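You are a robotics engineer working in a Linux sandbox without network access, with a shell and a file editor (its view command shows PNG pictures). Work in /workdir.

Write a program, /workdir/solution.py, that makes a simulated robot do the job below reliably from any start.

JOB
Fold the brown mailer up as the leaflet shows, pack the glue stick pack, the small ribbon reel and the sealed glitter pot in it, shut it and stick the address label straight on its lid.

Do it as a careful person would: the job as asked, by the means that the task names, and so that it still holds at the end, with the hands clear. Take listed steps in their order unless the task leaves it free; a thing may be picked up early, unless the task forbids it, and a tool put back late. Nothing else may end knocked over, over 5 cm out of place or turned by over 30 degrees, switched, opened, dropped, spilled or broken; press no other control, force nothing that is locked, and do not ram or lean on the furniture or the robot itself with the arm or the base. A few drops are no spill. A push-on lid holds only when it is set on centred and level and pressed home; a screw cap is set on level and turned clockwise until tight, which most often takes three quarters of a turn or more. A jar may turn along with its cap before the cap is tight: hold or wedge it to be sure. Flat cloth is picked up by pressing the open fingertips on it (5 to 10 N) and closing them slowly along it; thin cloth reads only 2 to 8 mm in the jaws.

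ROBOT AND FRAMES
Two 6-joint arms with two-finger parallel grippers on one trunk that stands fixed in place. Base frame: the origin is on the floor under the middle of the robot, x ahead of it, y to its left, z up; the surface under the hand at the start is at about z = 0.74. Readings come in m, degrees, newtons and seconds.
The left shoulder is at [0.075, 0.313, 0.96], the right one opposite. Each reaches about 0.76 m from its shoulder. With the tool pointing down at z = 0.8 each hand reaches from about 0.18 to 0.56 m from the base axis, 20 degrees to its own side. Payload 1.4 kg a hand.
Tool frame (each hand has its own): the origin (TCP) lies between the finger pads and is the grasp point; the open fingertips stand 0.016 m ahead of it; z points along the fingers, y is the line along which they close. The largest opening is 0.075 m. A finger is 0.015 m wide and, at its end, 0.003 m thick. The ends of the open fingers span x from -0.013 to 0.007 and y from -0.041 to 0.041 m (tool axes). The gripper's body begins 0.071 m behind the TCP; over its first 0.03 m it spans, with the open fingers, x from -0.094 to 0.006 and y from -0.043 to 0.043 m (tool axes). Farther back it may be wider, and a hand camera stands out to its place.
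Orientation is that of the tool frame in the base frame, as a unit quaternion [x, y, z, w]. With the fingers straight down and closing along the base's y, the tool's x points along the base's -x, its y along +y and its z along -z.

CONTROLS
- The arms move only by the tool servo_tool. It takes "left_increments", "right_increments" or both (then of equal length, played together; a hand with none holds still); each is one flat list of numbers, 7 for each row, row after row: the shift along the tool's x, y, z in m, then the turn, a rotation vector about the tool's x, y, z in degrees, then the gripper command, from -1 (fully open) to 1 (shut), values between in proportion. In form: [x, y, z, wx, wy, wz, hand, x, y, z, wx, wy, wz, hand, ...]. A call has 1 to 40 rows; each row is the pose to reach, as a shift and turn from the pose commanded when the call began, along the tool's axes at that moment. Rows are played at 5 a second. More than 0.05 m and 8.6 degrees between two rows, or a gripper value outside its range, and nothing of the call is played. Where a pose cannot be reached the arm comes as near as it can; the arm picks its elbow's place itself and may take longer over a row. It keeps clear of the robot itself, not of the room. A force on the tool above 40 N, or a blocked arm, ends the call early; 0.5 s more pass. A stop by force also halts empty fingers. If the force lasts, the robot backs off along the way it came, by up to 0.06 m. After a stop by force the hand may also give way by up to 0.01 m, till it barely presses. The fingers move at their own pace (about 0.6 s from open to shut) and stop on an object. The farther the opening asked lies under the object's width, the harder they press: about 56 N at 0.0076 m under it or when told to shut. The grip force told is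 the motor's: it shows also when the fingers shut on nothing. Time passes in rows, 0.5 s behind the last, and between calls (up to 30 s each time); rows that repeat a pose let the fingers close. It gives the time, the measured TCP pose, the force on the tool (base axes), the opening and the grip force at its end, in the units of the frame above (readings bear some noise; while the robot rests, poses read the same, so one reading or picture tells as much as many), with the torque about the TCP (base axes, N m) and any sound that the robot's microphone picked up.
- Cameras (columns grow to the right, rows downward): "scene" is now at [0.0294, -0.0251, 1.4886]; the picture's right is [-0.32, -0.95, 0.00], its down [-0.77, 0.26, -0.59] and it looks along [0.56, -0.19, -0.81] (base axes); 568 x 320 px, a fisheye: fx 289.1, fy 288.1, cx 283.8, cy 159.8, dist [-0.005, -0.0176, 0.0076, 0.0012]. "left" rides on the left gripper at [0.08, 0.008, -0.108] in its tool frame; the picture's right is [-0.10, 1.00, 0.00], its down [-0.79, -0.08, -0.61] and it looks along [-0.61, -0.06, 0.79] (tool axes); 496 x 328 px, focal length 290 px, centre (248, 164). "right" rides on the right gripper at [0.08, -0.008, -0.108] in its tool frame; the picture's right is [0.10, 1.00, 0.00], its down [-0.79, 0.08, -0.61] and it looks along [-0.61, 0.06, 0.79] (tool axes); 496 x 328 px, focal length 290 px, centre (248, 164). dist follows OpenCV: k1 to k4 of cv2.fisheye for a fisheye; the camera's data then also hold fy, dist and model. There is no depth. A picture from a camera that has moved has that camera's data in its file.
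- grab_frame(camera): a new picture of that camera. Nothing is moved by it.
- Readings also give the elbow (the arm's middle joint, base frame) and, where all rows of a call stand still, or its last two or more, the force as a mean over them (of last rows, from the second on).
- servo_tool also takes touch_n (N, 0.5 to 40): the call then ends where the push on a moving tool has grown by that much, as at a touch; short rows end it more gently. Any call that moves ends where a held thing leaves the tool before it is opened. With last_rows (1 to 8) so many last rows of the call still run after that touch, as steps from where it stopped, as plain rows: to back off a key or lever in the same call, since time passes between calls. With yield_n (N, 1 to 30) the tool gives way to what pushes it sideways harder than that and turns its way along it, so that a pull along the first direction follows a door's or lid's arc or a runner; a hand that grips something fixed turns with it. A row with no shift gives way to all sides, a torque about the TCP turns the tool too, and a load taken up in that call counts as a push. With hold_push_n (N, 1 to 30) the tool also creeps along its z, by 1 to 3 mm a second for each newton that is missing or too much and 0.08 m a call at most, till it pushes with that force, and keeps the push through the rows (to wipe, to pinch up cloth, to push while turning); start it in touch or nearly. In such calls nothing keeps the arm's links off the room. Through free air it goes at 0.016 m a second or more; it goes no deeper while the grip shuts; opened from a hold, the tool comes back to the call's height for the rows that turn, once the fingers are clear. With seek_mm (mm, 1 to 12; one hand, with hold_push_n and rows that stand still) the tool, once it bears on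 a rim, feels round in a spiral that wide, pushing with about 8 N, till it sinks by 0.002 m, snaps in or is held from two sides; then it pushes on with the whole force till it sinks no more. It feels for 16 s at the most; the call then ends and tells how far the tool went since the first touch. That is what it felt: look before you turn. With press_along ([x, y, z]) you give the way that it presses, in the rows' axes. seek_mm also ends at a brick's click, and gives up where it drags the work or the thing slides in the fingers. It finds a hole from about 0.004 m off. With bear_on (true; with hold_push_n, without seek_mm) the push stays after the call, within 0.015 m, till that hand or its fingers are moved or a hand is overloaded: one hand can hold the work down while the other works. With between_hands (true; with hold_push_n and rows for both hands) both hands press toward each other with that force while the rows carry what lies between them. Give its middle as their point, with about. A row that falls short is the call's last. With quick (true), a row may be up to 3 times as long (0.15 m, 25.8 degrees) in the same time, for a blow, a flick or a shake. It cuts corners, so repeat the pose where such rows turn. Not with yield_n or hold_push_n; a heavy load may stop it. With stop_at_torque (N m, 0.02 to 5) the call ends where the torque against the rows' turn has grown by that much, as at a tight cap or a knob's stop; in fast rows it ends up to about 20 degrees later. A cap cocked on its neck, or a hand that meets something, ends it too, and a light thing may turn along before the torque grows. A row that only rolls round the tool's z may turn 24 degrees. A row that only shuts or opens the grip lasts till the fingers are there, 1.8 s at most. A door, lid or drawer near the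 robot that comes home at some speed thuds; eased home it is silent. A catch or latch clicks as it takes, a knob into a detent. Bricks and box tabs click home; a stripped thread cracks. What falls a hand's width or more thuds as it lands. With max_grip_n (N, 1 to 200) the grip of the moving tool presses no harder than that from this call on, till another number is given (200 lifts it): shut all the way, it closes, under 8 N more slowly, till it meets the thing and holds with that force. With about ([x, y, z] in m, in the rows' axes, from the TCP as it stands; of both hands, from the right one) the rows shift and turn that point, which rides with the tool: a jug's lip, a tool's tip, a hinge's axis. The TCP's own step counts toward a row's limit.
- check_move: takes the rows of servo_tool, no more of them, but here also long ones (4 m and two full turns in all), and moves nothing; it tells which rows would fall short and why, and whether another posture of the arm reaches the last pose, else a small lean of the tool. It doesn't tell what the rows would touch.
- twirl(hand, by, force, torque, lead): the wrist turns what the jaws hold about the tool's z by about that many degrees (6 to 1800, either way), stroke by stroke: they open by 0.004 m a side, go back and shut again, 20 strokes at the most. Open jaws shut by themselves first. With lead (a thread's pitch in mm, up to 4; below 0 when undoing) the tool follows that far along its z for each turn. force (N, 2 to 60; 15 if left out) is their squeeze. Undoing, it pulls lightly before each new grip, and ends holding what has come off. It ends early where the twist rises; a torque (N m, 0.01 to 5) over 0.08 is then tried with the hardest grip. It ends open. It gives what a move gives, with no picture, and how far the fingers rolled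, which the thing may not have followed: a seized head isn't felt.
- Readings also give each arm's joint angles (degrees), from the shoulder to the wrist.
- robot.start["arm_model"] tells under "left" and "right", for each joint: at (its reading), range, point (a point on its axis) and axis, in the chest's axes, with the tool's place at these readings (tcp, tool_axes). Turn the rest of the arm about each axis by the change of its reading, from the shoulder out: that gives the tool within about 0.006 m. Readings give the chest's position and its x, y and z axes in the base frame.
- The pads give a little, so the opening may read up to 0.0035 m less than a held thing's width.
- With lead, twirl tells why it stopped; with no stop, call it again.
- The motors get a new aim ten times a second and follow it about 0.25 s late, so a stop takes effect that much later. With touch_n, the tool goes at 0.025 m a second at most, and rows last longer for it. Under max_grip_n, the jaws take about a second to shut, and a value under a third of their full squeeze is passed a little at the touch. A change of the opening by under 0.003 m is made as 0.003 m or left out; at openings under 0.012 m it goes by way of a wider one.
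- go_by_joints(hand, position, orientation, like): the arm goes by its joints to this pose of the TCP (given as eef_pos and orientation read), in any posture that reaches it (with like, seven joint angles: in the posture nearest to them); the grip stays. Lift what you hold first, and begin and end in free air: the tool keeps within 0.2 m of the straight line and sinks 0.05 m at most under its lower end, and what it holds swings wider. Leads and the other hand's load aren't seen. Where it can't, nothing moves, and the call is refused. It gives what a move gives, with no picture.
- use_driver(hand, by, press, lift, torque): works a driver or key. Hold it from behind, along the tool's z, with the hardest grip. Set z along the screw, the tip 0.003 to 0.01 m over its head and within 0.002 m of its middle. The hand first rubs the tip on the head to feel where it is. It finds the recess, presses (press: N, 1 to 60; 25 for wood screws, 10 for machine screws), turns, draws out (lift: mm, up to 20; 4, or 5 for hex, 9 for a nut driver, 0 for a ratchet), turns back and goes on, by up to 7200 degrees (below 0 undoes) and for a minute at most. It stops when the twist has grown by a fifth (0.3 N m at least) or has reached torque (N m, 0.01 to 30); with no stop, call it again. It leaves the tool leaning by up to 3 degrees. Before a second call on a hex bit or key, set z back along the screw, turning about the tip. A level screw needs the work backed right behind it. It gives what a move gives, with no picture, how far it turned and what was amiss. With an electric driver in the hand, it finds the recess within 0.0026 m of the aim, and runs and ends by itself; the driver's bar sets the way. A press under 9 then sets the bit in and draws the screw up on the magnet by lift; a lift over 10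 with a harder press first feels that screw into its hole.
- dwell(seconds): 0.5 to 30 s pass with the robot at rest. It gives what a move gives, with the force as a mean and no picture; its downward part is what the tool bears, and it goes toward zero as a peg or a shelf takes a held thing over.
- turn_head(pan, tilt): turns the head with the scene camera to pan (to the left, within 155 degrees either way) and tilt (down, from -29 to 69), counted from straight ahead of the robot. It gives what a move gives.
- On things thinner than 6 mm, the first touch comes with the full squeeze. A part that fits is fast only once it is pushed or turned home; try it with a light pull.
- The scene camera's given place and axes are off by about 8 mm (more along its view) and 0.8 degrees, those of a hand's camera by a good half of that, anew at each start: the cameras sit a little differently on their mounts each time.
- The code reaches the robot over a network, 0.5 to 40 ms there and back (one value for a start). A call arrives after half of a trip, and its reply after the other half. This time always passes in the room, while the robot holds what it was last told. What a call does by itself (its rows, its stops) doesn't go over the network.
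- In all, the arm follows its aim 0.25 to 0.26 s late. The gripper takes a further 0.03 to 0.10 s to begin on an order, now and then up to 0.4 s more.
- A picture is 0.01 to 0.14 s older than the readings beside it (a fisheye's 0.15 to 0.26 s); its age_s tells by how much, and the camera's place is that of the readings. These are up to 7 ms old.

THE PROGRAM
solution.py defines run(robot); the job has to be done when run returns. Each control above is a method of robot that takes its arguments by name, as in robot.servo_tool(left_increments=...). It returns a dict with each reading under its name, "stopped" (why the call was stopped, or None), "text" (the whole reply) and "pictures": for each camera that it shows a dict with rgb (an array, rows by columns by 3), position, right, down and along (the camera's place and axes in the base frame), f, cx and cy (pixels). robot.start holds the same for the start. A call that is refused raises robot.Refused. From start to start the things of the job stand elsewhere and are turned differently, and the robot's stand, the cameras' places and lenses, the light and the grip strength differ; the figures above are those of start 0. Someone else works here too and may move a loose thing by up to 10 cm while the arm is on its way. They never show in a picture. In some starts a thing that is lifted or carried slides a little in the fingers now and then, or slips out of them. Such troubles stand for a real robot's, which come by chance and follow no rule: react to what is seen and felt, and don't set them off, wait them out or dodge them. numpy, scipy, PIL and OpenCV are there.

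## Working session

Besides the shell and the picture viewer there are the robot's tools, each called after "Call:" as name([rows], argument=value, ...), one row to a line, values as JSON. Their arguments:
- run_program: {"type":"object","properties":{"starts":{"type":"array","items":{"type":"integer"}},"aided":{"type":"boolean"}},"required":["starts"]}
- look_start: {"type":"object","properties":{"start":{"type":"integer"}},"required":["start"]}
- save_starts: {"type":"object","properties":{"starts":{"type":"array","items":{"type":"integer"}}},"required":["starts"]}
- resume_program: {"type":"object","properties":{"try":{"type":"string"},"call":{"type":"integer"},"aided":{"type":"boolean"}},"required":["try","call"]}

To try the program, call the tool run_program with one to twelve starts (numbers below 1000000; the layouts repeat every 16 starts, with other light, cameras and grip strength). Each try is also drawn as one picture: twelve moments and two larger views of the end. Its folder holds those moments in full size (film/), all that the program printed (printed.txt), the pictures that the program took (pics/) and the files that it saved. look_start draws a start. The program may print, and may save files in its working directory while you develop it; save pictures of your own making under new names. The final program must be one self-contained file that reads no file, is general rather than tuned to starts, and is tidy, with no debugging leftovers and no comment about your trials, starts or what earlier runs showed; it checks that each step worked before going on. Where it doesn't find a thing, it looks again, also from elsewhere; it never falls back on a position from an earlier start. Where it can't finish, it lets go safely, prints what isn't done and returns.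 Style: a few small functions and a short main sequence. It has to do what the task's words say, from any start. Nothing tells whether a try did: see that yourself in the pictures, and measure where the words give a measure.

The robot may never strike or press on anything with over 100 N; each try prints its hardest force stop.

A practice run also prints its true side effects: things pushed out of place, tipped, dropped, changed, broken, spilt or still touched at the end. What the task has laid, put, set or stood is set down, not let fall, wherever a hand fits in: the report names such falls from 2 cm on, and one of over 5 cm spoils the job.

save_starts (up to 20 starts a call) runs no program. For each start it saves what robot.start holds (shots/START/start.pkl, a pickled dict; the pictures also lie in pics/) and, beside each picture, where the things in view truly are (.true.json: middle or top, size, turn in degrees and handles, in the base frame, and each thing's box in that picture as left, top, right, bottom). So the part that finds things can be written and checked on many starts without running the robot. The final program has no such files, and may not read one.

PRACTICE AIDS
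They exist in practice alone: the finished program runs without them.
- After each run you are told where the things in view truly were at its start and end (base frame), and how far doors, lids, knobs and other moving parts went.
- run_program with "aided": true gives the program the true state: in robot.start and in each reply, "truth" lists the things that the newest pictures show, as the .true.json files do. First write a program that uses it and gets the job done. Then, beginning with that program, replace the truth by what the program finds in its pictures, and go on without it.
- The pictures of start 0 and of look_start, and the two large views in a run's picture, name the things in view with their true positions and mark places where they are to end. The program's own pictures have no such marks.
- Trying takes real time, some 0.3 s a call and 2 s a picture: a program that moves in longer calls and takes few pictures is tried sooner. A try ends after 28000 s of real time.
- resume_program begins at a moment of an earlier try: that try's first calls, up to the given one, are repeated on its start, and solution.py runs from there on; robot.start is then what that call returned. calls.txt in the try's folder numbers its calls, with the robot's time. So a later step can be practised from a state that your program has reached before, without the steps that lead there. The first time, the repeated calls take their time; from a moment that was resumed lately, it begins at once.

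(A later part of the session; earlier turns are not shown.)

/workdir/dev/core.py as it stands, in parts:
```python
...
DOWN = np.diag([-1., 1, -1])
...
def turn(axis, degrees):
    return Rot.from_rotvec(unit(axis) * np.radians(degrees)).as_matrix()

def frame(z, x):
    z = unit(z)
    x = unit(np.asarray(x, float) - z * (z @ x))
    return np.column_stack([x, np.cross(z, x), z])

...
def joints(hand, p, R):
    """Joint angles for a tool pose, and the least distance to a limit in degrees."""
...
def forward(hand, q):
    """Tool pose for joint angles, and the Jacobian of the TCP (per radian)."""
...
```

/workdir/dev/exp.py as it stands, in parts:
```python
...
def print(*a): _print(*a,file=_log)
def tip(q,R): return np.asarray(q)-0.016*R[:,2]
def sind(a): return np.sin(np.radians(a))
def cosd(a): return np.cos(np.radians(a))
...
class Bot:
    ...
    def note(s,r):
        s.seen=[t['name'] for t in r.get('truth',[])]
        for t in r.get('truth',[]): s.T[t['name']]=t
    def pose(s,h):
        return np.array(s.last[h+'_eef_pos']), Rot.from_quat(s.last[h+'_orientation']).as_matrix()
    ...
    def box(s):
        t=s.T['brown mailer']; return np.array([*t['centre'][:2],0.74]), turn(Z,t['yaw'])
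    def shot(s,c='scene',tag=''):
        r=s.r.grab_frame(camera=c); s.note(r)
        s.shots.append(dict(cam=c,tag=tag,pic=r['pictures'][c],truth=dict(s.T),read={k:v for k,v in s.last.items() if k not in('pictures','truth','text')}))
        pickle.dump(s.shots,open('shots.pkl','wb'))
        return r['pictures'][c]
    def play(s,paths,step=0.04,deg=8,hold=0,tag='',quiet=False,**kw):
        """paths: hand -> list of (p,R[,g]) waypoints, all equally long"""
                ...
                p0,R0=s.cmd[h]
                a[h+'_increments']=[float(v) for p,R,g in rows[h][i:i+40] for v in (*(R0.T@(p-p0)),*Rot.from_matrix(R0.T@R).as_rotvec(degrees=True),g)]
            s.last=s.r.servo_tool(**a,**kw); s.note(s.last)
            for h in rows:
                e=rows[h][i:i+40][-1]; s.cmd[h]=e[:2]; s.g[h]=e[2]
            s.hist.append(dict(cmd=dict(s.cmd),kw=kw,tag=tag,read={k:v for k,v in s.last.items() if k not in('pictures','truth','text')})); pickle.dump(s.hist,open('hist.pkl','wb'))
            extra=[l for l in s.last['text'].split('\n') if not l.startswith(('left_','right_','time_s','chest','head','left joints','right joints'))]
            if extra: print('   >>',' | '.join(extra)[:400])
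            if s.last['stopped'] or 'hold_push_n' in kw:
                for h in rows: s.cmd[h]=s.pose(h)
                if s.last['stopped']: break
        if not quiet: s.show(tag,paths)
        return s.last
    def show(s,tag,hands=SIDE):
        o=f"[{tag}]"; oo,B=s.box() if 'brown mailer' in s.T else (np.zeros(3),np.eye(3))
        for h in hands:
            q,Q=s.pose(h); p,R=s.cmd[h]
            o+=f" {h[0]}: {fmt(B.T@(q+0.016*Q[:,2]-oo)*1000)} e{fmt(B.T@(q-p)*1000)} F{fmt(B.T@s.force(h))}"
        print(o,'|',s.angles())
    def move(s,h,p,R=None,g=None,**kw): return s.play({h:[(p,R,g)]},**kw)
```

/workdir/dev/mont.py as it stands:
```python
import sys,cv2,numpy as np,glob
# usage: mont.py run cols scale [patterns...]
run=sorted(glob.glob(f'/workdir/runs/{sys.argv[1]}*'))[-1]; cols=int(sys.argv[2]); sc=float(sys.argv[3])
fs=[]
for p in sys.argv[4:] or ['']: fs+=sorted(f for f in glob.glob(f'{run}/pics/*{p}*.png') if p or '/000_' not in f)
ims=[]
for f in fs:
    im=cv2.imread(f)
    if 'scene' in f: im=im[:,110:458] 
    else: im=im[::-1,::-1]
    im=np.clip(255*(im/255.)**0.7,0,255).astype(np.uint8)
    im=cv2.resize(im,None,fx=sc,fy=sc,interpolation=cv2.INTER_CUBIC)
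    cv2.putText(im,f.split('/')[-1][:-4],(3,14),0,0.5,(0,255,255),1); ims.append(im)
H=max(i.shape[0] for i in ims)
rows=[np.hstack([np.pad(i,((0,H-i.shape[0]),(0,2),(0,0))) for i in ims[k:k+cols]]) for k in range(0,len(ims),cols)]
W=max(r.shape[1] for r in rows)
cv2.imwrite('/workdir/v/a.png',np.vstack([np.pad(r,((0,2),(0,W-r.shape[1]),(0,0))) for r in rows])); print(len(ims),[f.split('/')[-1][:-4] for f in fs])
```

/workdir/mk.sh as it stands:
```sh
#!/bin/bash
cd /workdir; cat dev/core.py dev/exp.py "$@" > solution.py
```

View /workdir/v/a.png

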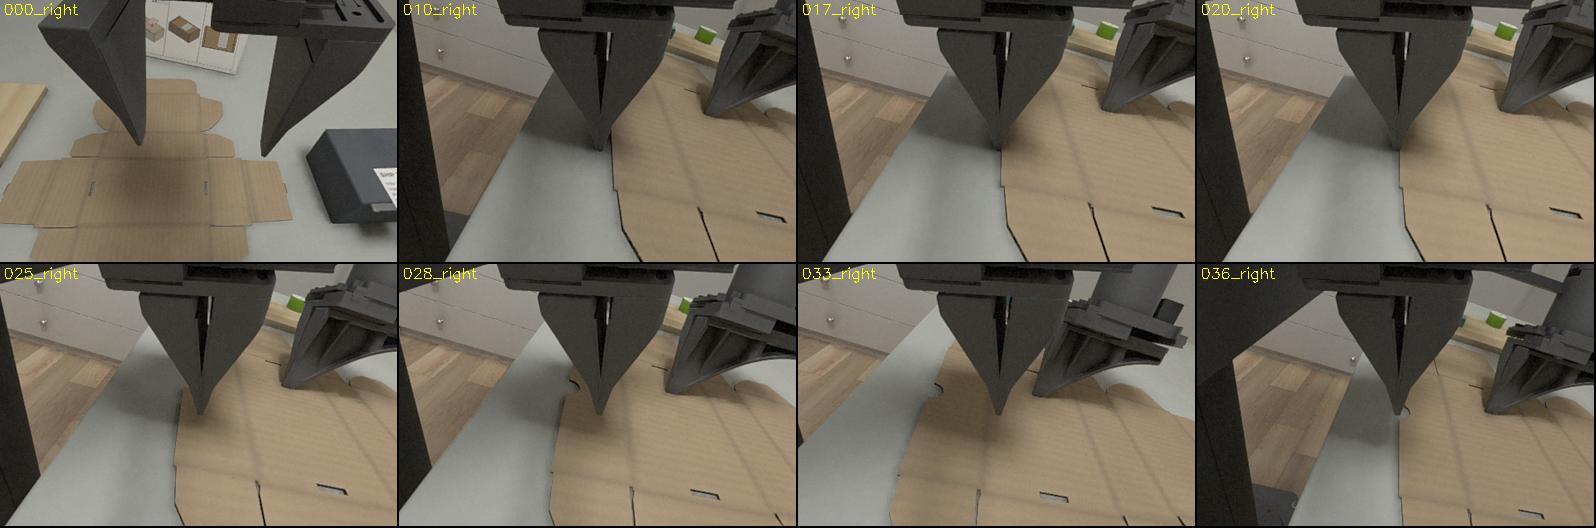

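```bash
cd /workdir; cat >> dev/core.py <<'EOF'

STIFFNESS = np.array([80, 80, 80, 11, 11, 11.])

def loaded(hand, p, R, force):
    """The pose to command so that the soft arm, held at this pose, exerts this force with its fingertips."""
    q = joints(hand, p, R)[0]
    torque = forward(hand, q)[2].T @ np.r_[force, np.cross(0.016 * R[:, 2], force)]
    return forward(hand, q + np.degrees(torque / STIFFNESS))[:2]
EOF
cat > dev/e5.py <<'EOF'
def run(robot):
    b=Bot(robot)
    robot.turn_head(pan=0,tilt=62); b.shot()
    o,B=b.box(); U,V=B[:,0],B[:,1]
    P=lambda u,v,w: o+B@[u,v,w]
    RL=frame(-Z+0.3*U,-V); Rr=frame(-Z-0.3*U+0.25*V,U)
    b.play({'left':[(tip(P(-0.02,0,0.10),RL),RL,1)],'right':[(tip(P(0.05,-0.118,0.1),Rr),Rr,1)]},tag='a')
    b.move('left',tip(P(-0.02,0,0.01),RL),tag='above')
    b.move('left',*loaded('left',tip(P(-0.02,0,0.003),RL),RL,-22*Z),tag='press',step=0.01)
    for N,Rr in ((7,frame(-Z-0.1*U+0.25*V,U)),(7,frame(-Z-0.1*U+0.6*V,U)),(7,frame(-Z-0.1*U+0.05*V,U))):
        o,B=b.box(); U,V=B[:,0],B[:,1]
        b.move('right',tip(P(0.05,-0.112,0.03),Rr),Rr,tag='r above')
        b.move('right',tip(P(0.05,-0.112,0.01),Rr),Rr,quiet=True)
        b.move('right',tip(P(0.05,-0.112,-0.003),Rr),tag='down',step=0.005)
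        z=(b.pose('right')[0]+0.016*Rr[:,2])[2]-0.74
        b.move('right',tip(P(0.05,-0.112,z+0.001),Rr),quiet=True)
        b.move('right',tip(P(0.05,-0.10,z),Rr),tag='slide',step=0.003)
        b.move('right',*loaded('right',tip(P(0.05,-0.104,z),Rr),Rr,N*V-1*Z),tag='push',step=0.005)
        b.shot('right')
        for a in (0,3,6,10,15,25):
            r=0.053; d=cosd(a)*V-sind(a)*Z; n=cosd(a)*Z+sind(a)*V
            b.move('right',*loaded('right',tip(P(0.05,-0.0515,z)-r*d,Rr),Rr,N*d+1*n),tag=f'a{a}',step=0.003)
            if a in(10,25): b.shot('right')
        if b.T['brown mailer front wall']['now']>10: break
    b.move('right',tip(P(0.05,-0.13,0.03),Rr),Rr,tag='back'); b.shot('right')
    for k in range(3): b.last=robot.dwell(seconds=3); b.note(b.last); b.show('dwell',[])
    b.shot()
EOF
./mk.sh dev/e5.py
```

```text
(no output)
```

Call:
run_program(starts=[14], aided=true)

```text
start 14: the program ran to its end; ended at 58 s after 56 calls; force stops 0; side effects: order box is still touched; picture: runs/008_start14/film.png
truly, at the start (base frame, m): brown mailer middle [0.38, -0.017, 0.741], turned -87.0 degrees; glue stick pack middle [0.333, 0.278, 0.761], turned 171.0 degrees; brown mailer inside top [0.384, -0.017, 0.743], turned -87.0 degrees; small ribbon reel middle [0.367, 0.35, 0.764], turned -15.0 degrees; sealed glitter pot middle [0.476, 0.353, 0.765], turned -123.0 degrees; address label middle [0.352, -0.329, 0.815], turned -85.0 degrees; brown mailer right front ear middle [0.31, -0.128, 0.741], turned to -0.0 degrees (shut 90.0, open 0.0); brown mailer front wall middle [0.302, -0.022, 0.741], turned to 0.0 degrees (shut 90.0, open 0.0); brown mailer right outer wall middle [0.387, -0.132, 0.741], turned to -0.0 degrees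 (shut 90.0, open 0.0); brown mailer right wall top middle [0.388, -0.162, 0.741], turned to -0.0 degrees (shut 90.0, open 0.0); brown mailer right inner wall middle [0.39, -0.191, 0.741], turned to -0.0 degrees (shut 90.0, open 0.0); brown mailer right back ear middle [0.463, -0.12, 0.741], turned to 0.0 degrees (shut 90.0, open 0.0); brown mailer back wall middle [0.458, -0.012, 0.741], turned to -0.0 degrees (shut 90.0, open 0.0); brown mailer left front ear middle [0.297, 0.086, 0.741], turned to -0.0 degrees (shut 90.0, open 0.0); brown mailer left outer wall middle [0.373, 0.098, 0.741], turned to -0.0 degrees (shut 90.0, open 0.0); brown mailer left inner wall middle [0.37, 0.157, 0.741], turned to -0.0 degrees (shut 90.0, open 0.0)
truly, at the end (base frame, m): brown mailer middle [0.38, -0.017, 0.741], turned -86.0 degrees; glue stick pack middle [0.333, 0.278, 0.761], turned 171.0 degrees; brown mailer inside top [0.384, -0.017, 0.743], turned -86.0 degrees; small ribbon reel middle [0.367, 0.35, 0.764], turned -15.0 degrees; sealed glitter pot middle [0.476, 0.353, 0.765], turned -123.0 degrees; brown mailer back wall middle [0.458, -0.012, 0.741], turned to 0.0 degrees (shut 90.0, open 0.0); brown mailer front wall middle [0.303, -0.022, 0.742], turned to 0.2 degrees (shut 90.0, open 0.0); brown mailer left outer wall middle [0.373, 0.098, 0.742], turned to 0.3 degrees (shut 90.0, open 0.0); brown mailer right front ear middle [0.31, -0.129, 0.742], turned to 0.0 degrees (shut 90.0, open 0.0); brown mailer left back ear middle [0.45, 0.095, 0.742], turned to 0.0 degrees (shut 90.0, open 0.0); brown mailer left front ear middle [0.297, 0.085, 0.742], turned to 0.0 degrees (shut 90.0, open 0.0); brown mailer left wall top middle [0.371, 0.128, 0.742], turned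 to -0.0 degrees (shut 90.0, open 0.0); brown mailer right outer wall middle [0.387, -0.132, 0.741], turned to 0.0 degrees (shut 90.0, open 0.0); brown mailer left inner wall middle [0.37, 0.157, 0.742], turned to -0.0 degrees (shut 90.0, open 0.0); brown mailer right back ear middle [0.463, -0.119, 0.742], turned to 0.0 degrees (shut 90.0, open 0.0); brown mailer lid middle [0.534, -0.007, 0.742], turned to -0.0 degrees (shut 90.0, open 0.0)
truly, parts that move: brown mailer right front ear turns from 90 (shut) to 0 (open) degrees: -0 at the start, -0 to -0 on the way, 0 at the end; brown mailer front wall turns from 90 (shut) to 0 (open) degrees: 0 at the start, 0 to 0.2 on the way, 0.2 at the end; brown mailer right outer wall turns from 90 (shut) to 0 (open) degrees: -0 at the start, -0 to -0 on the way, 0 at the end; brown mailer right wall top turns from 90 (shut) to 0 (open) degrees: -0 at the start, -0 to -0 on the way, -0 at the end; brown mailer right inner wall turns from 90 (shut) to 0 (open) degrees: -0 at the start, -0 to -0 on the way, -0 at the end; brown mailer right back ear turns from 90 (shut) to 0 (open) degrees: 0 at the start, 0 to 0 on the way, 0 at the end; brown mailer back wall turns from 90 (shut) to 0 (open) degrees: -0 at the start, -0 to -0 on the way, 0 at the end; brown mailer left front ear turns from 90 (shut) to 0 (open) degrees: -0 at the start, -0 to -0 on the way, 0 at the end
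```

```bash
cd /workdir; cat runs/008_start14/log.txt
```

```text
[a] l: (-23 -1 100) e(-3 -2 0) F(-1 -1 -0) r: (51 -117 98) e(1 1 -2) F(2 -1 -0) | (380 -17 741) -87.0 t0 
[above] l: (-20 3 13) e(0 3 3) F(-1 0 -0) | (380 -17 741) -87.0 t0 
[press] l: (-25 -1 2) e(46 29 60) F(-0 1 23) | (380 -17 741) -87.0 t0 
[r above] r: (51 -114 30) e(1 -2 -0) F(0 -0 0) | (380 -17 741) -87.0 t0 
[down] r: (48 -110 0) e(-2 2 3) F(-1 -0 2) | (380 -17 741) -87.0 t0 
[slide] r: (51 -105 -0) e(1 -4 -0) F(0 -2 2) | (380 -17 741) -87.0 t0 
[push] r: (51 -103 1) e(14 -34 -14) F(0 -5 1) | (380 -17 741) -87.0 t0 
[a0] r: (50 -102 1) e(15 -36 -18) F(2 -7 2) | (380 -17 741) -87.0 t0 
[a3] r: (49 -102 2) e(14 -36 -19) F(-1 -4 -1) | (380 -17 741) -87.0 t0 
[a6] r: (38 -77 16) e(3 -12 -8) F(0 -1 -1) | (380 -17 741) -87.0 t0 
[a10] r: (38 -71 21) e(2 -6 -5) F(0 -1 -0) | (380 -17 741) -87.0 t0 
[a15] r: (37 -68 26) e(-0 -2 -3) F(-1 1 -2) | (380 -17 741) -87.0 t0 
[a25] r: (41 -67 33) e(2 -1 -2) F(2 -2 0) | (380 -17 741) -87.0 t0 
[r above] r: (50 -111 28) e(-0 1 -2) F(-1 0 -1) | (380 -17 741) -87.0 t0 
[down] r: (50 -111 -0) e(-0 1 3) F(1 -0 4) | (380 -17 741) -87.0 t0 
[slide] r: (51 -103 0) e(1 -3 1) F(1 -3 2) | (380 -17 741) -87.0 t0 
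[push] r: (51 -101 2) e(10 -20 -12) F(2 -6 2) | (380 -17 741) -87.0 t0 
[a0] r: (41 -79 17) e(1 -3 -3) F(-1 1 -1) | (380 -17 741) -87.0 t0 
[a3] r: (39 -78 20) e(-0 -1 -2) F(-1 1 -2) | (380 -17 741) -87.0 t0 
[a6] r: (39 -78 22) e(-1 -1 -2) F(-1 -0 -1) | (380 -17 741) -87.0 t0 
[a10] r: (41 -78 25) e(0 -1 -2) F(-2 -1 -1) | (380 -17 741) -87.0 t0 
[a15] r: (42 -79 27) e(0 -1 -2) F(2 -0 -0) | (380 -17 741) -87.0 t0 
[a25] r: (45 -79 33) e(1 -1 -1) F(-1 1 -1) | (380 -17 741) -87.0 t0 
[r above] r: (50 -112 30) e(-0 0 -0) F(2 -2 1) | (380 -17 741) -87.0 t0 
[down] r: (48 -112 0) e(-2 0 3) F(2 -2 4) | (380 -17 741) -87.0 t0 
[slide] r: (51 -105 0) e(1 -5 0) F(0 -2 1) | (380 -17 741) -87.0 t0 
[push] r: (52 -102 0) e(16 -40 -11) F(-0 -7 1) | (380 -17 741) -87.0 t0 
[a0] r: (50 -103 1) e(17 -43 -14) F(0 -6 -0) | (380 -17 741) -86.0 t0 
[a3] r: (50 -103 1) e(16 -42 -16) F(0 -6 -1) | (380 -17 741) -86.0 t0 
[a6] r: (36 -73 11) e(3 -14 -9) F(-0 0 -1) | (380 -17 741) -86.0 t0 
[a10] r: (34 -63 19) e(0 -4 -3) F(0 0 -0) | (380 -17 741) -86.0 t0 
[a15] r: (34 -62 22) e(-0 -3 -3) F(-1 -0 0) | (380 -17 741) -86.0 t0 
[a25] r: (36 -62 28) e(-0 -3 -3) F(1 -1 0) | (380 -17 741) -86.0 t0 
[back] r: (48 -129 29) e(-0 1 -1) F(-0 1 -0) | (380 -17 741) -86.0 t0 
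[dwell] | (380 -17 741) -86.0 t0 
[dwell] | (380 -17 741) -86.0 t0 
[dwell] | (380 -17 741) -86.0 t0 
```

```bash
cd /workdir; cat > dev/cam.py <<'EOF'

def project(pic, P):
    """Pixels of base-frame points."""
    d = (np.asarray(P, float) - pic['position']) @ np.array([pic['right'], pic['down'], pic['along']]).T
    if pic.get('model') != 'fisheye':
        return d[..., :2] / np.maximum(d[..., 2:], 1e-3) * pic['f'] + [pic['cx'], pic['cy']]
    r = np.hypot(d[..., 0], d[..., 1]) + 1e-9
    a = np.arctan2(r, d[..., 2])
    a = a * (1 + sum(k * a ** (2 * i + 2) for i, k in enumerate(pic['dist'])))
    return d[..., :2] * (a / r)[..., None] * [pic['f'], pic['fy']] + [pic['cx'], pic['cy']]
EOF
python3 - <<'EOF'
import sys,pickle; sys.path.insert(0,'dev')
exec(open('dev/core.py').read()+open('dev/cam.py').read())
out=[]
for s in (1,3,9,11,13,14):
    c=pickle.load(open(f'shots/{s}/start.pkl','rb'))['pictures']['scene']
    xs=np.arange(1.0,0.1,-0.0025); ys=np.arange(0.7,-0.7,-0.0025)
    Yy,Xx=np.meshgrid(ys,xs); uv=project(c,np.dstack([Xx,Yy,0*Xx+0.74])).astype('f4')
    im=cv2.remap(c['rgb'][...,::-1],uv[...,0],uv[...,1],cv2.INTER_CUBIC)
    for t in np.arange(0.2,1,0.1): y=int((1-t)/0.0025+.5); im[y,::5]=(0,255,255); cv2.putText(im,f'{t:.1f}',(0,y),0,0.4,(0,0,255))
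    for t in np.arange(-0.6,0.7,0.2): x=int((0.7-t)/0.0025+.5); im[::5,x]=(0,255,255); cv2.putText(im,f'{t:.1f}',(x,355),0,0.4,(0,0,255))
    cv2.putText(im,str(s),(30,20),0,0.7,(0,0,255)); out.append(im)
cv2.imwrite('v/a.png',np.vstack([np.hstack(out[:3]),np.hstack(out[3:])]))
EOF
```

```text
(no output)
```

View /workdir/v/a.png

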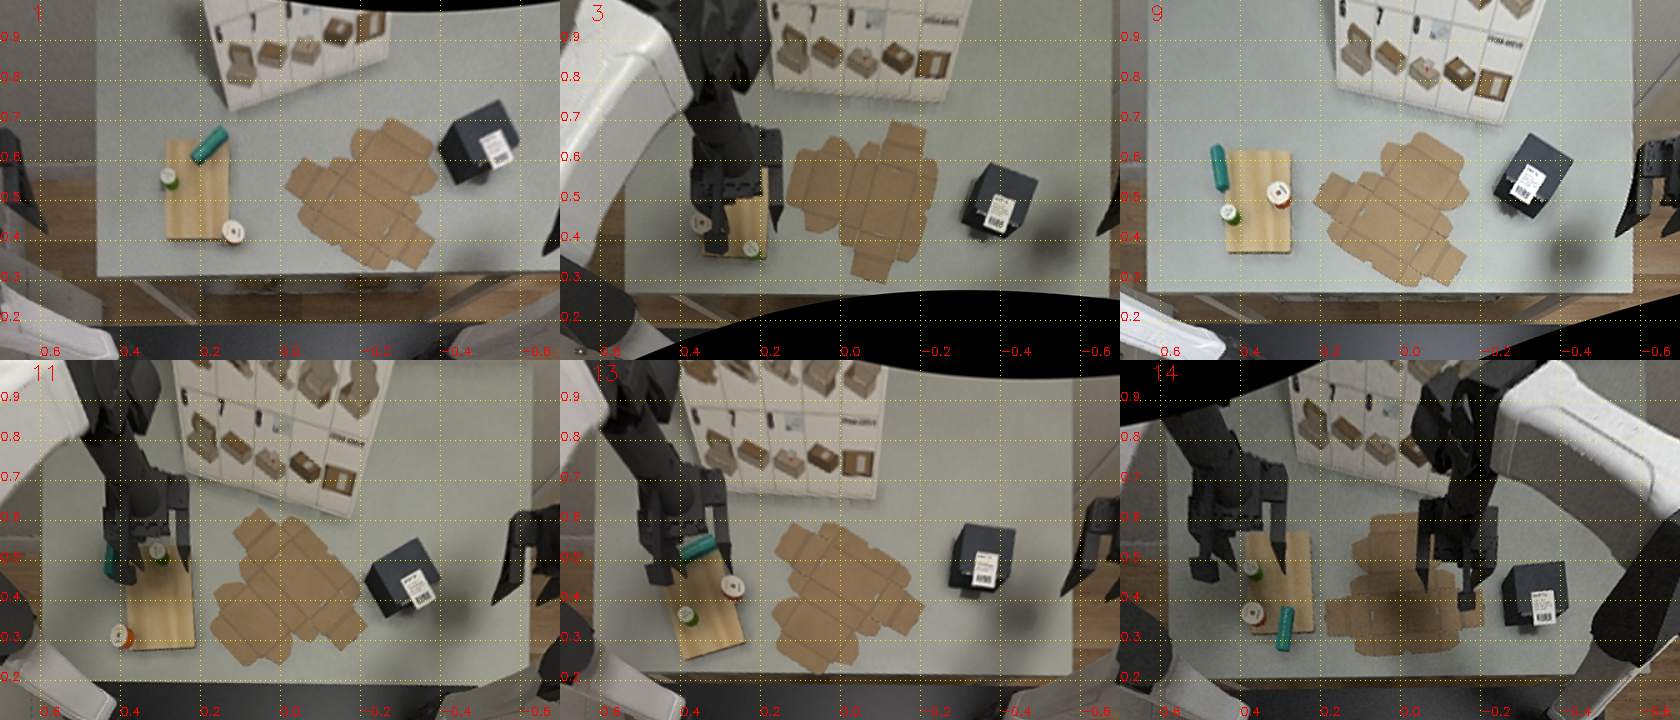

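```bash
cd /workdir; cat > dev/e6.py <<'EOF'
def run(robot):
    b=Bot(robot)
    robot.turn_head(pan=0,tilt=62); b.shot()
    o,B=b.box(); U,V=B[:,0],B[:,1]
    P=lambda u,v,w: o+B@[u,v,w]
    RL=frame(-Z+0.3*U,-V); Rr=frame(-0.8*Z-0.55*U+0.6*V,U+V)
    b.play({'left':[(tip(P(-0.0,0.02,0.10),RL),RL,1)],'right':[(tip(P(0.08,-0.22,0.1),Rr),Rr,1)]},tag='a')
    b.move('left',tip(P(-0.0,0.02,0.01),RL),tag='above')
    b.move('left',*loaded('left',tip(P(-0.0,0.02,0.003),RL),RL,-8*Z),tag='press',step=0.01)
    b.move('left',*loaded('left',tip(P(-0.0,0.02-0.105,0.003),RL),RL,-8*Z-2*V),tag='drag',step=0.01)
    b.move('left',*loaded('left',tip(P(-0.0,0.02-0.105,0.003),RL),RL,-12*Z),tag='hold',step=0.01)
    o,B=b.box(); U,V=B[:,0],B[:,1]
    b.move('right',tip(P(0.05,-0.125,-0.012),Rr),Rr,tag='r below'); b.shot('right')
    b.move('right',tip(P(0.05,-0.095,-0.014),Rr),Rr,tag='r under',step=0.01); b.shot('right')
    for a in (-5,0,5,10,20,30,45,60,75,90):
        r=0.04; d=cosd(a)*V-sind(a)*Z; n=cosd(a)*Z+sind(a)*V
        b.move('right',tip(P(0.05,-0.0515,0)-r*d-0.003*n,Rr),tag=f'a{a}',step=0.005)
        if a in(10,45,90): b.shot('right')
    b.move('right',tip(P(0.05,-0.13,0.03),Rr),Rr,tag='back'); b.shot('right')
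    for k in range(3): b.last=robot.dwell(seconds=5); b.note(b.last); b.show('dwell',[])
    b.shot()
EOF
./mk.sh dev/e6.py; python3 - <<'EOF'
exec(open('/workdir/dev/core.py').read())
U=-Y;V=X
print(joints('right',np.array([0.15,-0.07,0.735]),frame(-0.8*Z-0.55*U+0.6*V,U+V)))
EOF
```

```text
(array([ 98.7136892 ,  39.40738621, 163.54292838, -52.45765614,
       126.34675672, -45.42411129]), np.float64(11.457071619274672))
```

Call:
run_program(starts=[14], aided=true)

```text
start 14: the program ran to its end; ended at 42 s after 30 calls; force stops 0; side effects: order box is still touched; picture: runs/009_start14/film.png
truly, at the start (base frame, m): brown mailer middle [0.38, -0.017, 0.741], turned -87.0 degrees; glue stick pack middle [0.333, 0.278, 0.761], turned 171.0 degrees; brown mailer inside top [0.384, -0.017, 0.743], turned -87.0 degrees; small ribbon reel middle [0.367, 0.35, 0.764], turned -15.0 degrees; sealed glitter pot middle [0.476, 0.353, 0.765], turned -123.0 degrees; address label middle [0.352, -0.329, 0.815], turned -85.0 degrees; brown mailer right front ear middle [0.31, -0.128, 0.741], turned to -0.0 degrees (shut 90.0, open 0.0); brown mailer front wall middle [0.302, -0.022, 0.741], turned to 0.0 degrees (shut 90.0, open 0.0); brown mailer right outer wall middle [0.387, -0.132, 0.741], turned to -0.0 degrees (shut 90.0, open 0.0); brown mailer right wall top middle [0.388, -0.162, 0.741], turned to -0.0 degrees (shut 90.0, open 0.0); brown mailer right inner wall middle [0.39, -0.191, 0.741], turned to -0.0 degrees (shut 90.0, open 0.0); brown mailer right back ear middle [0.463, -0.12, 0.741], turned to 0.0 degrees (shut 90.0, open 0.0); brown mailer back wall middle [0.458, -0.012, 0.741], turned to -0.0 degrees (shut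 90.0, open 0.0); brown mailer left front ear middle [0.297, 0.086, 0.741], turned to -0.0 degrees (shut 90.0, open 0.0); brown mailer left outer wall middle [0.373, 0.098, 0.741], turned to -0.0 degrees (shut 90.0, open 0.0); brown mailer left inner wall middle [0.37, 0.157, 0.741], turned to -0.0 degrees (shut 90.0, open 0.0)
truly, at the end (base frame, m): brown mailer middle [0.322, -0.019, 0.741], turned -80.0 degrees; glue stick pack middle [0.333, 0.278, 0.761], turned 171.0 degrees; brown mailer inside top [0.326, -0.018, 0.743], turned -80.0 degrees; small ribbon reel middle [0.367, 0.35, 0.764], turned -15.0 degrees; sealed glitter pot middle [0.476, 0.353, 0.765], turned -123.0 degrees; address label middle [0.352, -0.329, 0.815], turned -85.0 degrees; brown mailer left outer wall middle [0.303, 0.094, 0.741], turned to 0.0 degrees (shut 90.0, open 0.0); brown mailer left front ear middle [0.229, 0.074, 0.742], turned to 0.0 degrees (shut 90.0, open 0.0); brown mailer front wall middle [0.246, -0.032, 0.742], turned to 0.1 degrees (shut 90.0, open 0.0); brown mailer left wall top middle [0.298, 0.124, 0.742], turned to -0.0 degrees (shut 90.0, open 0.0); brown mailer left back ear middle [0.38, 0.099, 0.742], turned to 0.0 degrees (shut 90.0, open 0.0); brown mailer left inner wall middle [0.293, 0.152, 0.742], turned to -0.0 degrees (shut 90.0, open 0.0); brown mailer back wall middle [0.399, -0.006, 0.742], turned to -0.0 degrees (shut 90.0, open 0.0); brown mailer right front ear middle [0.265, -0.138, 0.742], turned to 0.0 degrees (shut 90.0, open 0.0); brown mailer right outer wall middle [0.342, -0.132, 0.742], turned to 0.1 degrees (shut 90.0, open 0.0); brown mailer left lid wing middle [0.459, 0.102, 0.742], turned to 0.0 degrees (shut 90.0, open 0.0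)
truly, parts that move: brown mailer right front ear turns from 90 (shut) to 0 (open) degrees: -0 at the start, -0 to -0 on the way, 0 at the end; brown mailer front wall turns from 90 (shut) to 0 (open) degrees: 0 at the start, 0 to 0.1 on the way, 0.1 at the end; brown mailer right outer wall turns from 90 (shut) to 0 (open) degrees: -0 at the start, -0 to 0.1 on the way, 0.1 at the end; brown mailer right wall top turns from 90 (shut) to 0 (open) degrees: -0 at the start, -0 to -0 on the way, -0 at the end; brown mailer right inner wall turns from 90 (shut) to 0 (open) degrees: -0 at the start, -0 to -0 on the way, -0 at the end; brown mailer right back ear turns from 90 (shut) to 0 (open) degrees: 0 at the start, 0 to 0 on the way, 0 at the end; brown mailer back wall turns from 90 (shut) to 0 (open) degrees: -0 at the start, -0 to -0 on the way, -0 at the end; brown mailer left front ear turns from 90 (shut) to 0 (open) degrees: -0 at the start, -0 to -0 on the way, 0 at the end
```

```bash
cd /workdir; cat runs/009_start14/log.txt;  python3 dev/mont.py 009 4 0.8
```

```text
   >> right hand out of reach, approached as far as the arm can: row 16 (row 16: the arm would meet the robot's body; short by 0.005 m and 3.0 degrees)
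[a] l: (-30 12 117) e(-29 -8 17) F(-2 -3 -0) r: (78 -196 114) e(-4 23 14) F(-1 1 2) | (380 -17 741) -87.0 t0 
[above] l: (-28 14 32) e(-28 -6 22) F(-1 0 -0) | (380 -17 741) -87.0 t0 
[press] l: (-45 6 5) e(-25 -3 29) F(1 1 3) | (380 -17 741) -87.0 t0 
[drag] l: (-52 -36 6) e(-22 9 24) F(1 1 1) | (322 -19 742) -80.0 t0 
[hold] l: (-53 -34 5) e(-17 1 32) F(0 1 9) | (322 -19 741) -80.0 t0 
!! margin right -2.3
   >> right hand out of reach, approached as far as the arm can: row 1 (row 1: the arm would meet the robot's body; short by 0.028 m and 0.0 degrees)
[r below] r: (62 -146 112) e(10 -22 125) F(0 -0 0) | (322 -19 741) -80.0 t0 
[r under] r: (70 -117 108) e(18 -23 122) F(-0 -0 1) | (322 -19 741) -80.0 t0 
[a-5] r: (74 -114 112) e(22 -23 119) F(-2 1 -2) | (322 -19 741) -80.0 t0 
[a0] r: (74 -114 115) e(22 -22 119) F(-0 0 -2) | (322 -19 741) -80.0 t0 
[a5] r: (74 -113 119) e(22 -22 119) F(-1 -1 -1) | (322 -19 741) -80.0 t0 
[a10] r: (74 -112 122) e(22 -21 119) F(-1 -1 -0) | (322 -19 741) -80.0 t0 
[a20] r: (75 -110 129) e(23 -21 119) F(-0 -1 1) | (322 -19 741) -80.0 t0 
[a30] r: (77 -108 134) e(25 -21 118) F(-0 -2 0) | (322 -19 741) -80.0 t0 
[a45] r: (78 -101 142) e(26 -20 117) F(0 -0 0) | (322 -19 741) -80.0 t0 
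[a60] r: (82 -94 148) e(29 -20 115) F(0 0 0) | (322 -19 741) -80.0 t0 
[a75] r: (85 -85 152) e(33 -21 115) F(-0 -1 -1) | (322 -19 741) -80.0 t0 
[a90] r: (89 -75 153) e(37 -21 114) F(0 -2 -0) | (322 -19 741) -80.0 t0 
!! margin right -0.8
[back] r: (65 -147 154) e(13 -18 124) F(2 1 0) | (322 -19 741) -80.0 t0 
[dwell] | (322 -19 741) -80.0 t0 
[dwell] | (322 -19 741) -80.0 t0 
[dwell] | (322 -19 741) -80.0 t0 
8 ['002_scene', '011_right', '013_right', '018_right', '023_right', '028_right', '030_right', '037_scene']
```

View /workdir/v/a.png

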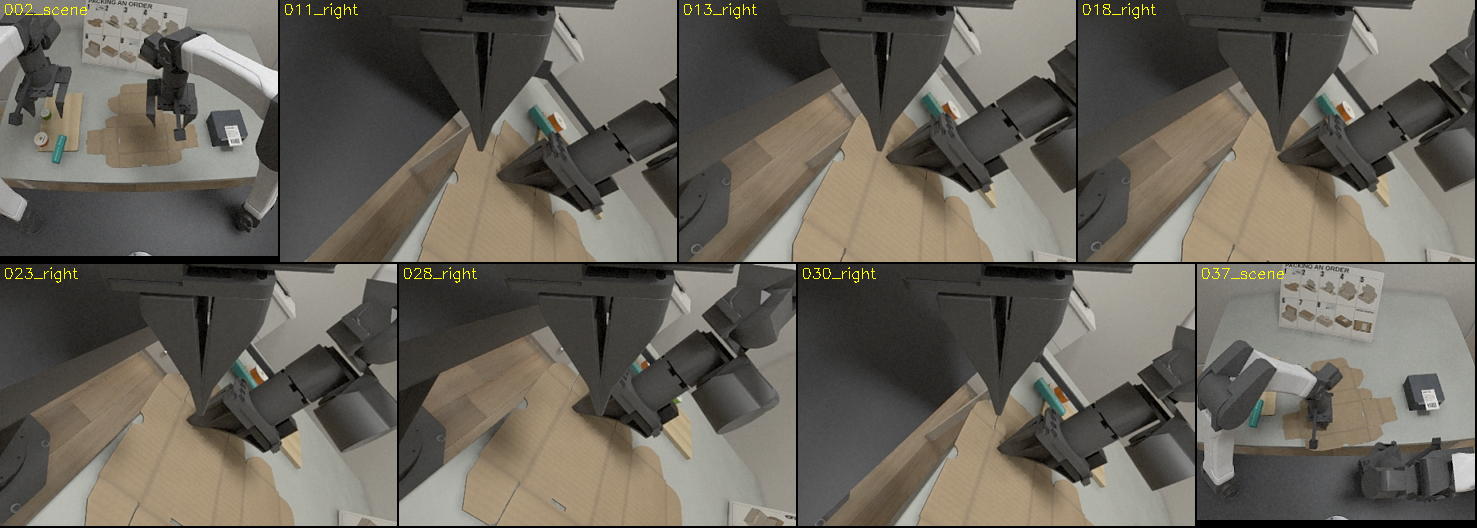

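```bash
cd /workdir; python3 - <<'EOF'
s=open('/workdir/dev/exp.py').read()
s=s.replace("if s.last['stopped'] or 'hold_push_n' in kw:","short_=s.last['stopped'] or 'out of reach' in s.last['text']\n            if short_ or 'hold_push_n' in kw:").replace("if s.last['stopped']: break","if short_: break")
s+='''    def check(s,h,poses):
        p0,R0=s.cmd[h]
        r=s.r.check_move(**{h+'_increments':[float(v) for p,R in poses for v in (*(R0.T@(p-p0)),*Rot.from_matrix(R0.T@R).as_rotvec(degrees=True),s.g[h])]})
        return r
    def wait(s,t=0.5,tag='dwell'):
        s.last=s.r.dwell(seconds=t); s.note(s.last); s.show(tag,[])
'''
open('/workdir/dev/exp.py','w').write(s)
EOF
cat > dev/e7.py <<'EOF'
def run(robot):
    b=Bot(robot)
    robot.turn_head(pan=0,tilt=62); b.shot()
    o,B=b.box(); U,V=B[:,0],B[:,1]
    P=lambda u,v,w: o+B@[u,v,w]
    r=b.check('right',[(np.array([0.3,-0.1,0.85]),DOWN),(np.array([0.15,-0.07,0.735]),frame(-0.8*Z-0.55*U+0.6*V,U+V)),(np.array([0.3,-0.1,0.85]),DOWN)])
    print({k:v for k,v in r.items() if k not in('truth','pictures')})
    RL=frame(-Z+0.5*U,-V)
    b.play({'left':[(tip(P(-0.05,0.02,0.10),RL),RL,1)],'right':[(tip(P(0.05,-0.078,0.1),frame(-Z,U)),frame(-Z,U),-1)]},tag='a')
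    b.move('left',tip(P(-0.05,0.02,0.01),RL),tag='above')
    b.move('left',*loaded('left',tip(P(-0.05,0.02,0.003),RL),RL,-22*Z),tag='press',step=0.01)
    # one finger of the open hand: its inner pad against the edge
    for tilt,N in ((-12,6),(-12,3)):
        Rr=turn(U,-tilt)@frame(-Z,U)
        f=-Rr[:,1] if Rr[:,1]@V>0 else Rr[:,1]
        at=lambda q: tip(q,Rr)-0.0375*f
        print('finger dir',B.T@f)
        b.move('right',at(P(0.05,-0.112,0.03)),Rr,tag='r above')
        b.move('right',at(P(0.05,-0.112,0.01)),Rr,quiet=True)
        b.move('right',at(P(0.05,-0.112,-0.004)),tag='down',step=0.005)
        z=(b.pose('right')[0]+0.016*Rr[:,2]+0.0375*f)[2]-0.74; print('z',z)
        b.move('right',at(P(0.05,-0.112,z+0.001)),quiet=True)
        b.move('right',at(P(0.05,-0.10,z)),tag='slide',step=0.003)
        b.move('right',*loaded('right',at(P(0.05,-0.104,z)),Rr,N*V-1*Z),tag='push',step=0.005)
        b.shot('right')
        for a in (0,3,6,10,15,25):
            r=0.053; d=cosd(a)*V-sind(a)*Z; n=cosd(a)*Z+sind(a)*V
            b.move('right',*loaded('right',at(P(0.05,-0.0515,z)-r*d),Rr,N*d+1*n),tag=f'a{a}',step=0.003)
            if a in(6,): b.shot('right')
        if b.T['brown mailer front wall']['now']>5: break
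    b.shot('right')
EOF
./mk.sh dev/e7.py
```

```text
(no output)
```

Call:
run_program(starts=[14], aided=true)

```text
start 14: the program ran to its end; ended at 32 s after 35 calls; force stops 0; side effects: order box is still touched; picture: runs/010_start14/film.png
truly, at the start (base frame, m): brown mailer middle [0.38, -0.017, 0.741], turned -87.0 degrees; glue stick pack middle [0.333, 0.278, 0.761], turned 171.0 degrees; brown mailer inside top [0.384, -0.017, 0.743], turned -87.0 degrees; small ribbon reel middle [0.367, 0.35, 0.764], turned -15.0 degrees; sealed glitter pot middle [0.476, 0.353, 0.765], turned -123.0 degrees; address label middle [0.352, -0.329, 0.815], turned -85.0 degrees; brown mailer right front ear middle [0.31, -0.128, 0.741], turned to -0.0 degrees (shut 90.0, open 0.0); brown mailer front wall middle [0.302, -0.022, 0.741], turned to 0.0 degrees (shut 90.0, open 0.0); brown mailer right outer wall middle [0.387, -0.132, 0.741], turned to -0.0 degrees (shut 90.0, open 0.0); brown mailer right wall top middle [0.388, -0.162, 0.741], turned to -0.0 degrees (shut 90.0, open 0.0); brown mailer right inner wall middle [0.39, -0.191, 0.741], turned to -0.0 degrees (shut 90.0, open 0.0); brown mailer right back ear middle [0.463, -0.12, 0.741], turned to 0.0 degrees (shut 90.0, open 0.0); brown mailer back wall middle [0.458, -0.012, 0.741], turned to -0.0 degrees (shut 90.0, open 0.0); brown mailer left front ear middle [0.297, 0.086, 0.741], turned to -0.0 degrees (shut 90.0, open 0.0); brown mailer left outer wall middle [0.373, 0.098, 0.741], turned to -0.0 degrees (shut 90.0, open 0.0); brown mailer left inner wall middle [0.37, 0.157, 0.741], turned to -0.0 degrees (shut 90.0, open 0.0)
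truly, at the end (base frame, m): brown mailer middle [0.38, -0.017, 0.741], turned -86.0 degrees; glue stick pack middle [0.333, 0.278, 0.761], turned 171.0 degrees; brown mailer inside top [0.384, -0.017, 0.743], turned -86.0 degrees; small ribbon reel middle [0.367, 0.35, 0.764], turned -15.0 degrees; sealed glitter pot middle [0.476, 0.353, 0.765], turned -123.0 degrees; brown mailer left outer wall middle [0.373, 0.098, 0.741], turned to 0.0 degrees (shut 90.0, open 0.0); brown mailer front wall middle [0.303, -0.022, 0.742], turned to 1.1 degrees (shut 90.0, open 0.0); brown mailer left back ear middle [0.45, 0.095, 0.742], turned to 0.0 degrees (shut 90.0, open 0.0); brown mailer right front ear middle [0.31, -0.129, 0.742], turned to -0.0 degrees (shut 90.0, open 0.0); brown mailer back wall middle [0.458, -0.012, 0.741], turned to 0.0 degrees (shut 90.0, open 0.0); brown mailer left wall top middle [0.371, 0.128, 0.742], turned to -0.0 degrees (shut 90.0, open 0.0); brown mailer right outer wall middle [0.387, -0.132, 0.742], turned to 0.0 degrees (shut 90.0, open 0.0); brown mailer left front ear middle [0.297, 0.085, 0.742], turned to 0.0 degrees (shut 90.0, open 0.0); brown mailer left inner wall middle [0.369, 0.156, 0.742], turned to -0.0 degrees (shut 90.0, open 0.0); brown mailer left lid wing middle [0.529, 0.088, 0.742], turned to 0.0 degrees (shut 90.0, open 0.0); brown mailer right inner wall middle [0.391, -0.191, 0.742], turned to -0.0 degrees (shut 90.0, open 0.0)
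truly, parts that move: brown mailer right front ear turns from 90 (shut) to 0 (open) degrees: -0 at the start, -0 to -0 on the way, -0 at the end; brown mailer front wall turns from 90 (shut) to 0 (open) degrees: 0 at the start, 0 to 4.8 on the way, 1.1 at the end; brown mailer right outer wall turns from 90 (shut) to 0 (open) degrees: -0 at the start, -0 to -0 on the way, 0 at the end; brown mailer right wall top turns from 90 (shut) to 0 (open) degrees: -0 at the start, -0 to -0 on the way, -0 at the end; brown mailer right inner wall turns from 90 (shut) to 0 (open) degrees: -0 at the start, -0 to -0 on the way, -0 at the end; brown mailer right back ear turns from 90 (shut) to 0 (open) degrees: 0 at the start, 0 to 0 on the way, 0 at the end; brown mailer back wall turns from 90 (shut) to 0 (open) degrees: -0 at the start, -0 to -0 on the way, 0 at the end; brown mailer left front ear turns from 90 (shut) to 0 (open) degrees: -0 at the start, -0 to -0 on the way, 0 at the end
```

```bash
cd /workdir; cat runs/010_start14/log.txt;  python3 dev/mont.py 010 3 1
```

```text
{'stopped': None, 'text': "right hand would fall short: row 2, 3 (row 2: the arm would meet the robot's body; short by 0.112 m and 82.0 degrees; another posture of the arm reaches the last pose)", 'right hand would fall short': "row 2, 3 (row 2: the arm would meet the robot's body; short by 0.112 m and 82.0 degrees; another posture of the arm reaches the last pose)"}
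[a] l: (-53 20 101) e(-3 -0 1) F(-1 -3 -0) r: (50 -77 100) e(-0 1 0) F(-1 2 1) | (380 -17 741) -87.0 t0 
[above] l: (-49 22 13) e(1 2 3) F(-1 0 -0) | (380 -17 741) -87.0 t0 
[press] l: (-56 19 3) e(47 35 64) F(-1 -0 23) | (380 -17 741) -87.0 t0 
finger dir [ 0.     -0.9781 -0.2079]
[r above] r: (50 -73 40) e(-0 2 2) F(-0 1 2) | (380 -17 741) -87.0 t0 
[down] r: (50 -75 9) e(-0 1 5) F(0 0 4) | (380 -17 741) -87.0 t0 
z 0.0008529499825931097
[slide] r: (50 -66 8) e(0 -3 -0) F(1 -2 2) | (380 -17 741) -87.0 t0 
[push] r: (50 -64 9) e(11 -29 -10) F(-0 -3 1) | (380 -17 741) -87.0 t0 
[a0] r: (50 -64 10) e(12 -32 -14) F(1 -5 -2) | (380 -17 741) -87.0 t0 
[a3] r: (50 -64 10) e(12 -31 -16) F(1 -3 -2) | (380 -17 741) -87.0 t0 
[a6] r: (50 -64 12) e(11 -31 -17) F(2 -4 -1) | (380 -17 741) -87.0 t0 front=2
[a10] r: (50 -64 14) e(11 -31 -17) F(1 -4 -2) | (380 -17 741) -87.0 t0 front=5
[a15] r: (39 -45 28) e(1 -12 -7) F(-1 0 0) | (380 -17 741) -86.0 t0 
[a25] r: (39 -36 37) e(-0 -3 -4) F(-0 1 -0) | (380 -17 741) -86.0 t0 
finger dir [ 0.     -0.9781 -0.2079]
[r above] r: (50 -75 36) e(1 2 -2) F(-2 1 -1) | (380 -17 741) -86.0 t0 
[down] r: (48 -74 9) e(-0 2 5) F(1 -1 4) | (380 -17 741) -86.0 t0 
z 0.0011529499825930767
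[slide] r: (50 -67 9) e(1 -3 0) F(1 -2 1) | (380 -17 741) -86.0 t0 
[push] r: (49 -66 9) e(6 -13 -4) F(-1 -1 1) | (380 -17 741) -86.0 t0 
[a0] r: (49 -66 10) e(7 -16 -7) F(-1 -1 -1) | (380 -17 741) -86.0 t0 
[a3] r: (49 -66 10) e(7 -16 -9) F(-0 -1 -1) | (380 -17 741) -86.0 t0 front=1
[a6] r: (49 -66 12) e(7 -16 -10) F(1 -4 -2) | (380 -17 741) -86.0 t0 front=3
[a10] r: (43 -55 23) e(1 -6 -3) F(2 -2 1) | (380 -17 741) -86.0 t0 front=1
[a15] r: (42 -53 25) e(-0 -5 -5) F(-1 0 -1) | (380 -17 741) -86.0 t0 front=1
[a25] r: (43 -50 33) e(-0 -4 -4) F(-0 0 -2) | (380 -17 741) -86.0 t0 front=1
6 ['002_scene', '015_right', '019_right', '031_right', '036_right', '040_right']
```

```bash
cd /workdir; cat > dev/e8.py <<'EOF'
def run(robot):
    b=Bot(robot)
    robot.turn_head(pan=0,tilt=62); b.shot()
    o,B=b.box(); U,V=B[:,0],B[:,1]
    P=lambda u,v,w: o+B@[u,v,w]
    RL=frame(-Z+0.5*U,-V)
    b.play({'left':[(tip(P(-0.05,0.02,0.10),RL),RL,1)],'right':[(tip(P(0.05,-0.078,0.1),frame(-Z,U)),frame(-Z,U),-1)]},tag='a')
    b.move('left',tip(P(-0.05,0.02,0.01),RL),tag='above')
    b.move('left',*loaded('left',tip(P(-0.05,0.02,0.003),RL),RL,-22*Z),tag='press',step=0.01)
    for tilt,N in ((6,8),(6,8),(6,8)):
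        Rr=turn(U,tilt)@frame(-Z,U)
        f=-Rr[:,1] if Rr[:,1]@V>0 else Rr[:,1]
        at=lambda q: tip(q,Rr)-0.0375*f
        b.move('right',at(P(0.05,-0.112,0.03)),Rr,quiet=True)
        b.move('right',at(P(0.05,-0.112,0.01)),Rr,quiet=True)
        b.move('right',at(P(0.05,-0.112,-0.004)),tag='down',step=0.005)
        z=(b.pose('right')[0]+0.016*Rr[:,2]+0.0375*f)[2]-0.74; print('z',z)
        b.move('right',at(P(0.05,-0.112,z+0.001)),quiet=True)
        b.move('right',at(P(0.05,-0.10,z)),tag='slide',step=0.003)
        b.move('right',*loaded('right',at(P(0.05,-0.104,z)),Rr,N*V-2*Z),tag='push',step=0.01)
        path=[]
        for a,n_ in ((5,N),(12,N),(20,N),(28,N*.7),(34,N*.4),(38,0)):
            r=0.053; d=cosd(a)*V-sind(a)*Z; n=cosd(a)*Z+sind(a)*V
            path.append(loaded('right',at(P(0.05,-0.0515,z)-r*d),Rr,n_*d+2*n))
        b.play({'right':path},tag='arc')
        b.move('right',at(P(0.05,-0.115,0.045)),Rr,tag='off')
        if b.T['brown mailer front wall']['now']>10: break
    b.shot('right')
    for a in (30,45,60,75,90,105,120,135):
        r=0.04; d=cosd(a)*V-sind(a)*Z; n=cosd(a)*Z+sind(a)*V
        if a==30: b.play({'right':[(at(P(0.05,-0.115,0.004)),Rr),(at(P(0.05,-0.097,0.004)),Rr)]},tag='under')
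        b.move('right',at(P(0.05,-0.0515,0.0015)-r*d-0.0015*n),Rr,tag=f'a{a}',step=0.005,hold=2)
        if a in (60,90,105,120,135):
            a2=a-50; d=cosd(a2)*V-sind(a2)*Z
            b.move('right',at(P(0.05,-0.0515,0.0015)-r*d),Rr,tag=f'  released',step=0.01,hold=2)
    b.wait(10); b.wait(20)
    b.shot('right')
EOF
./mk.sh dev/e8.py
```

```text
(no output)
```

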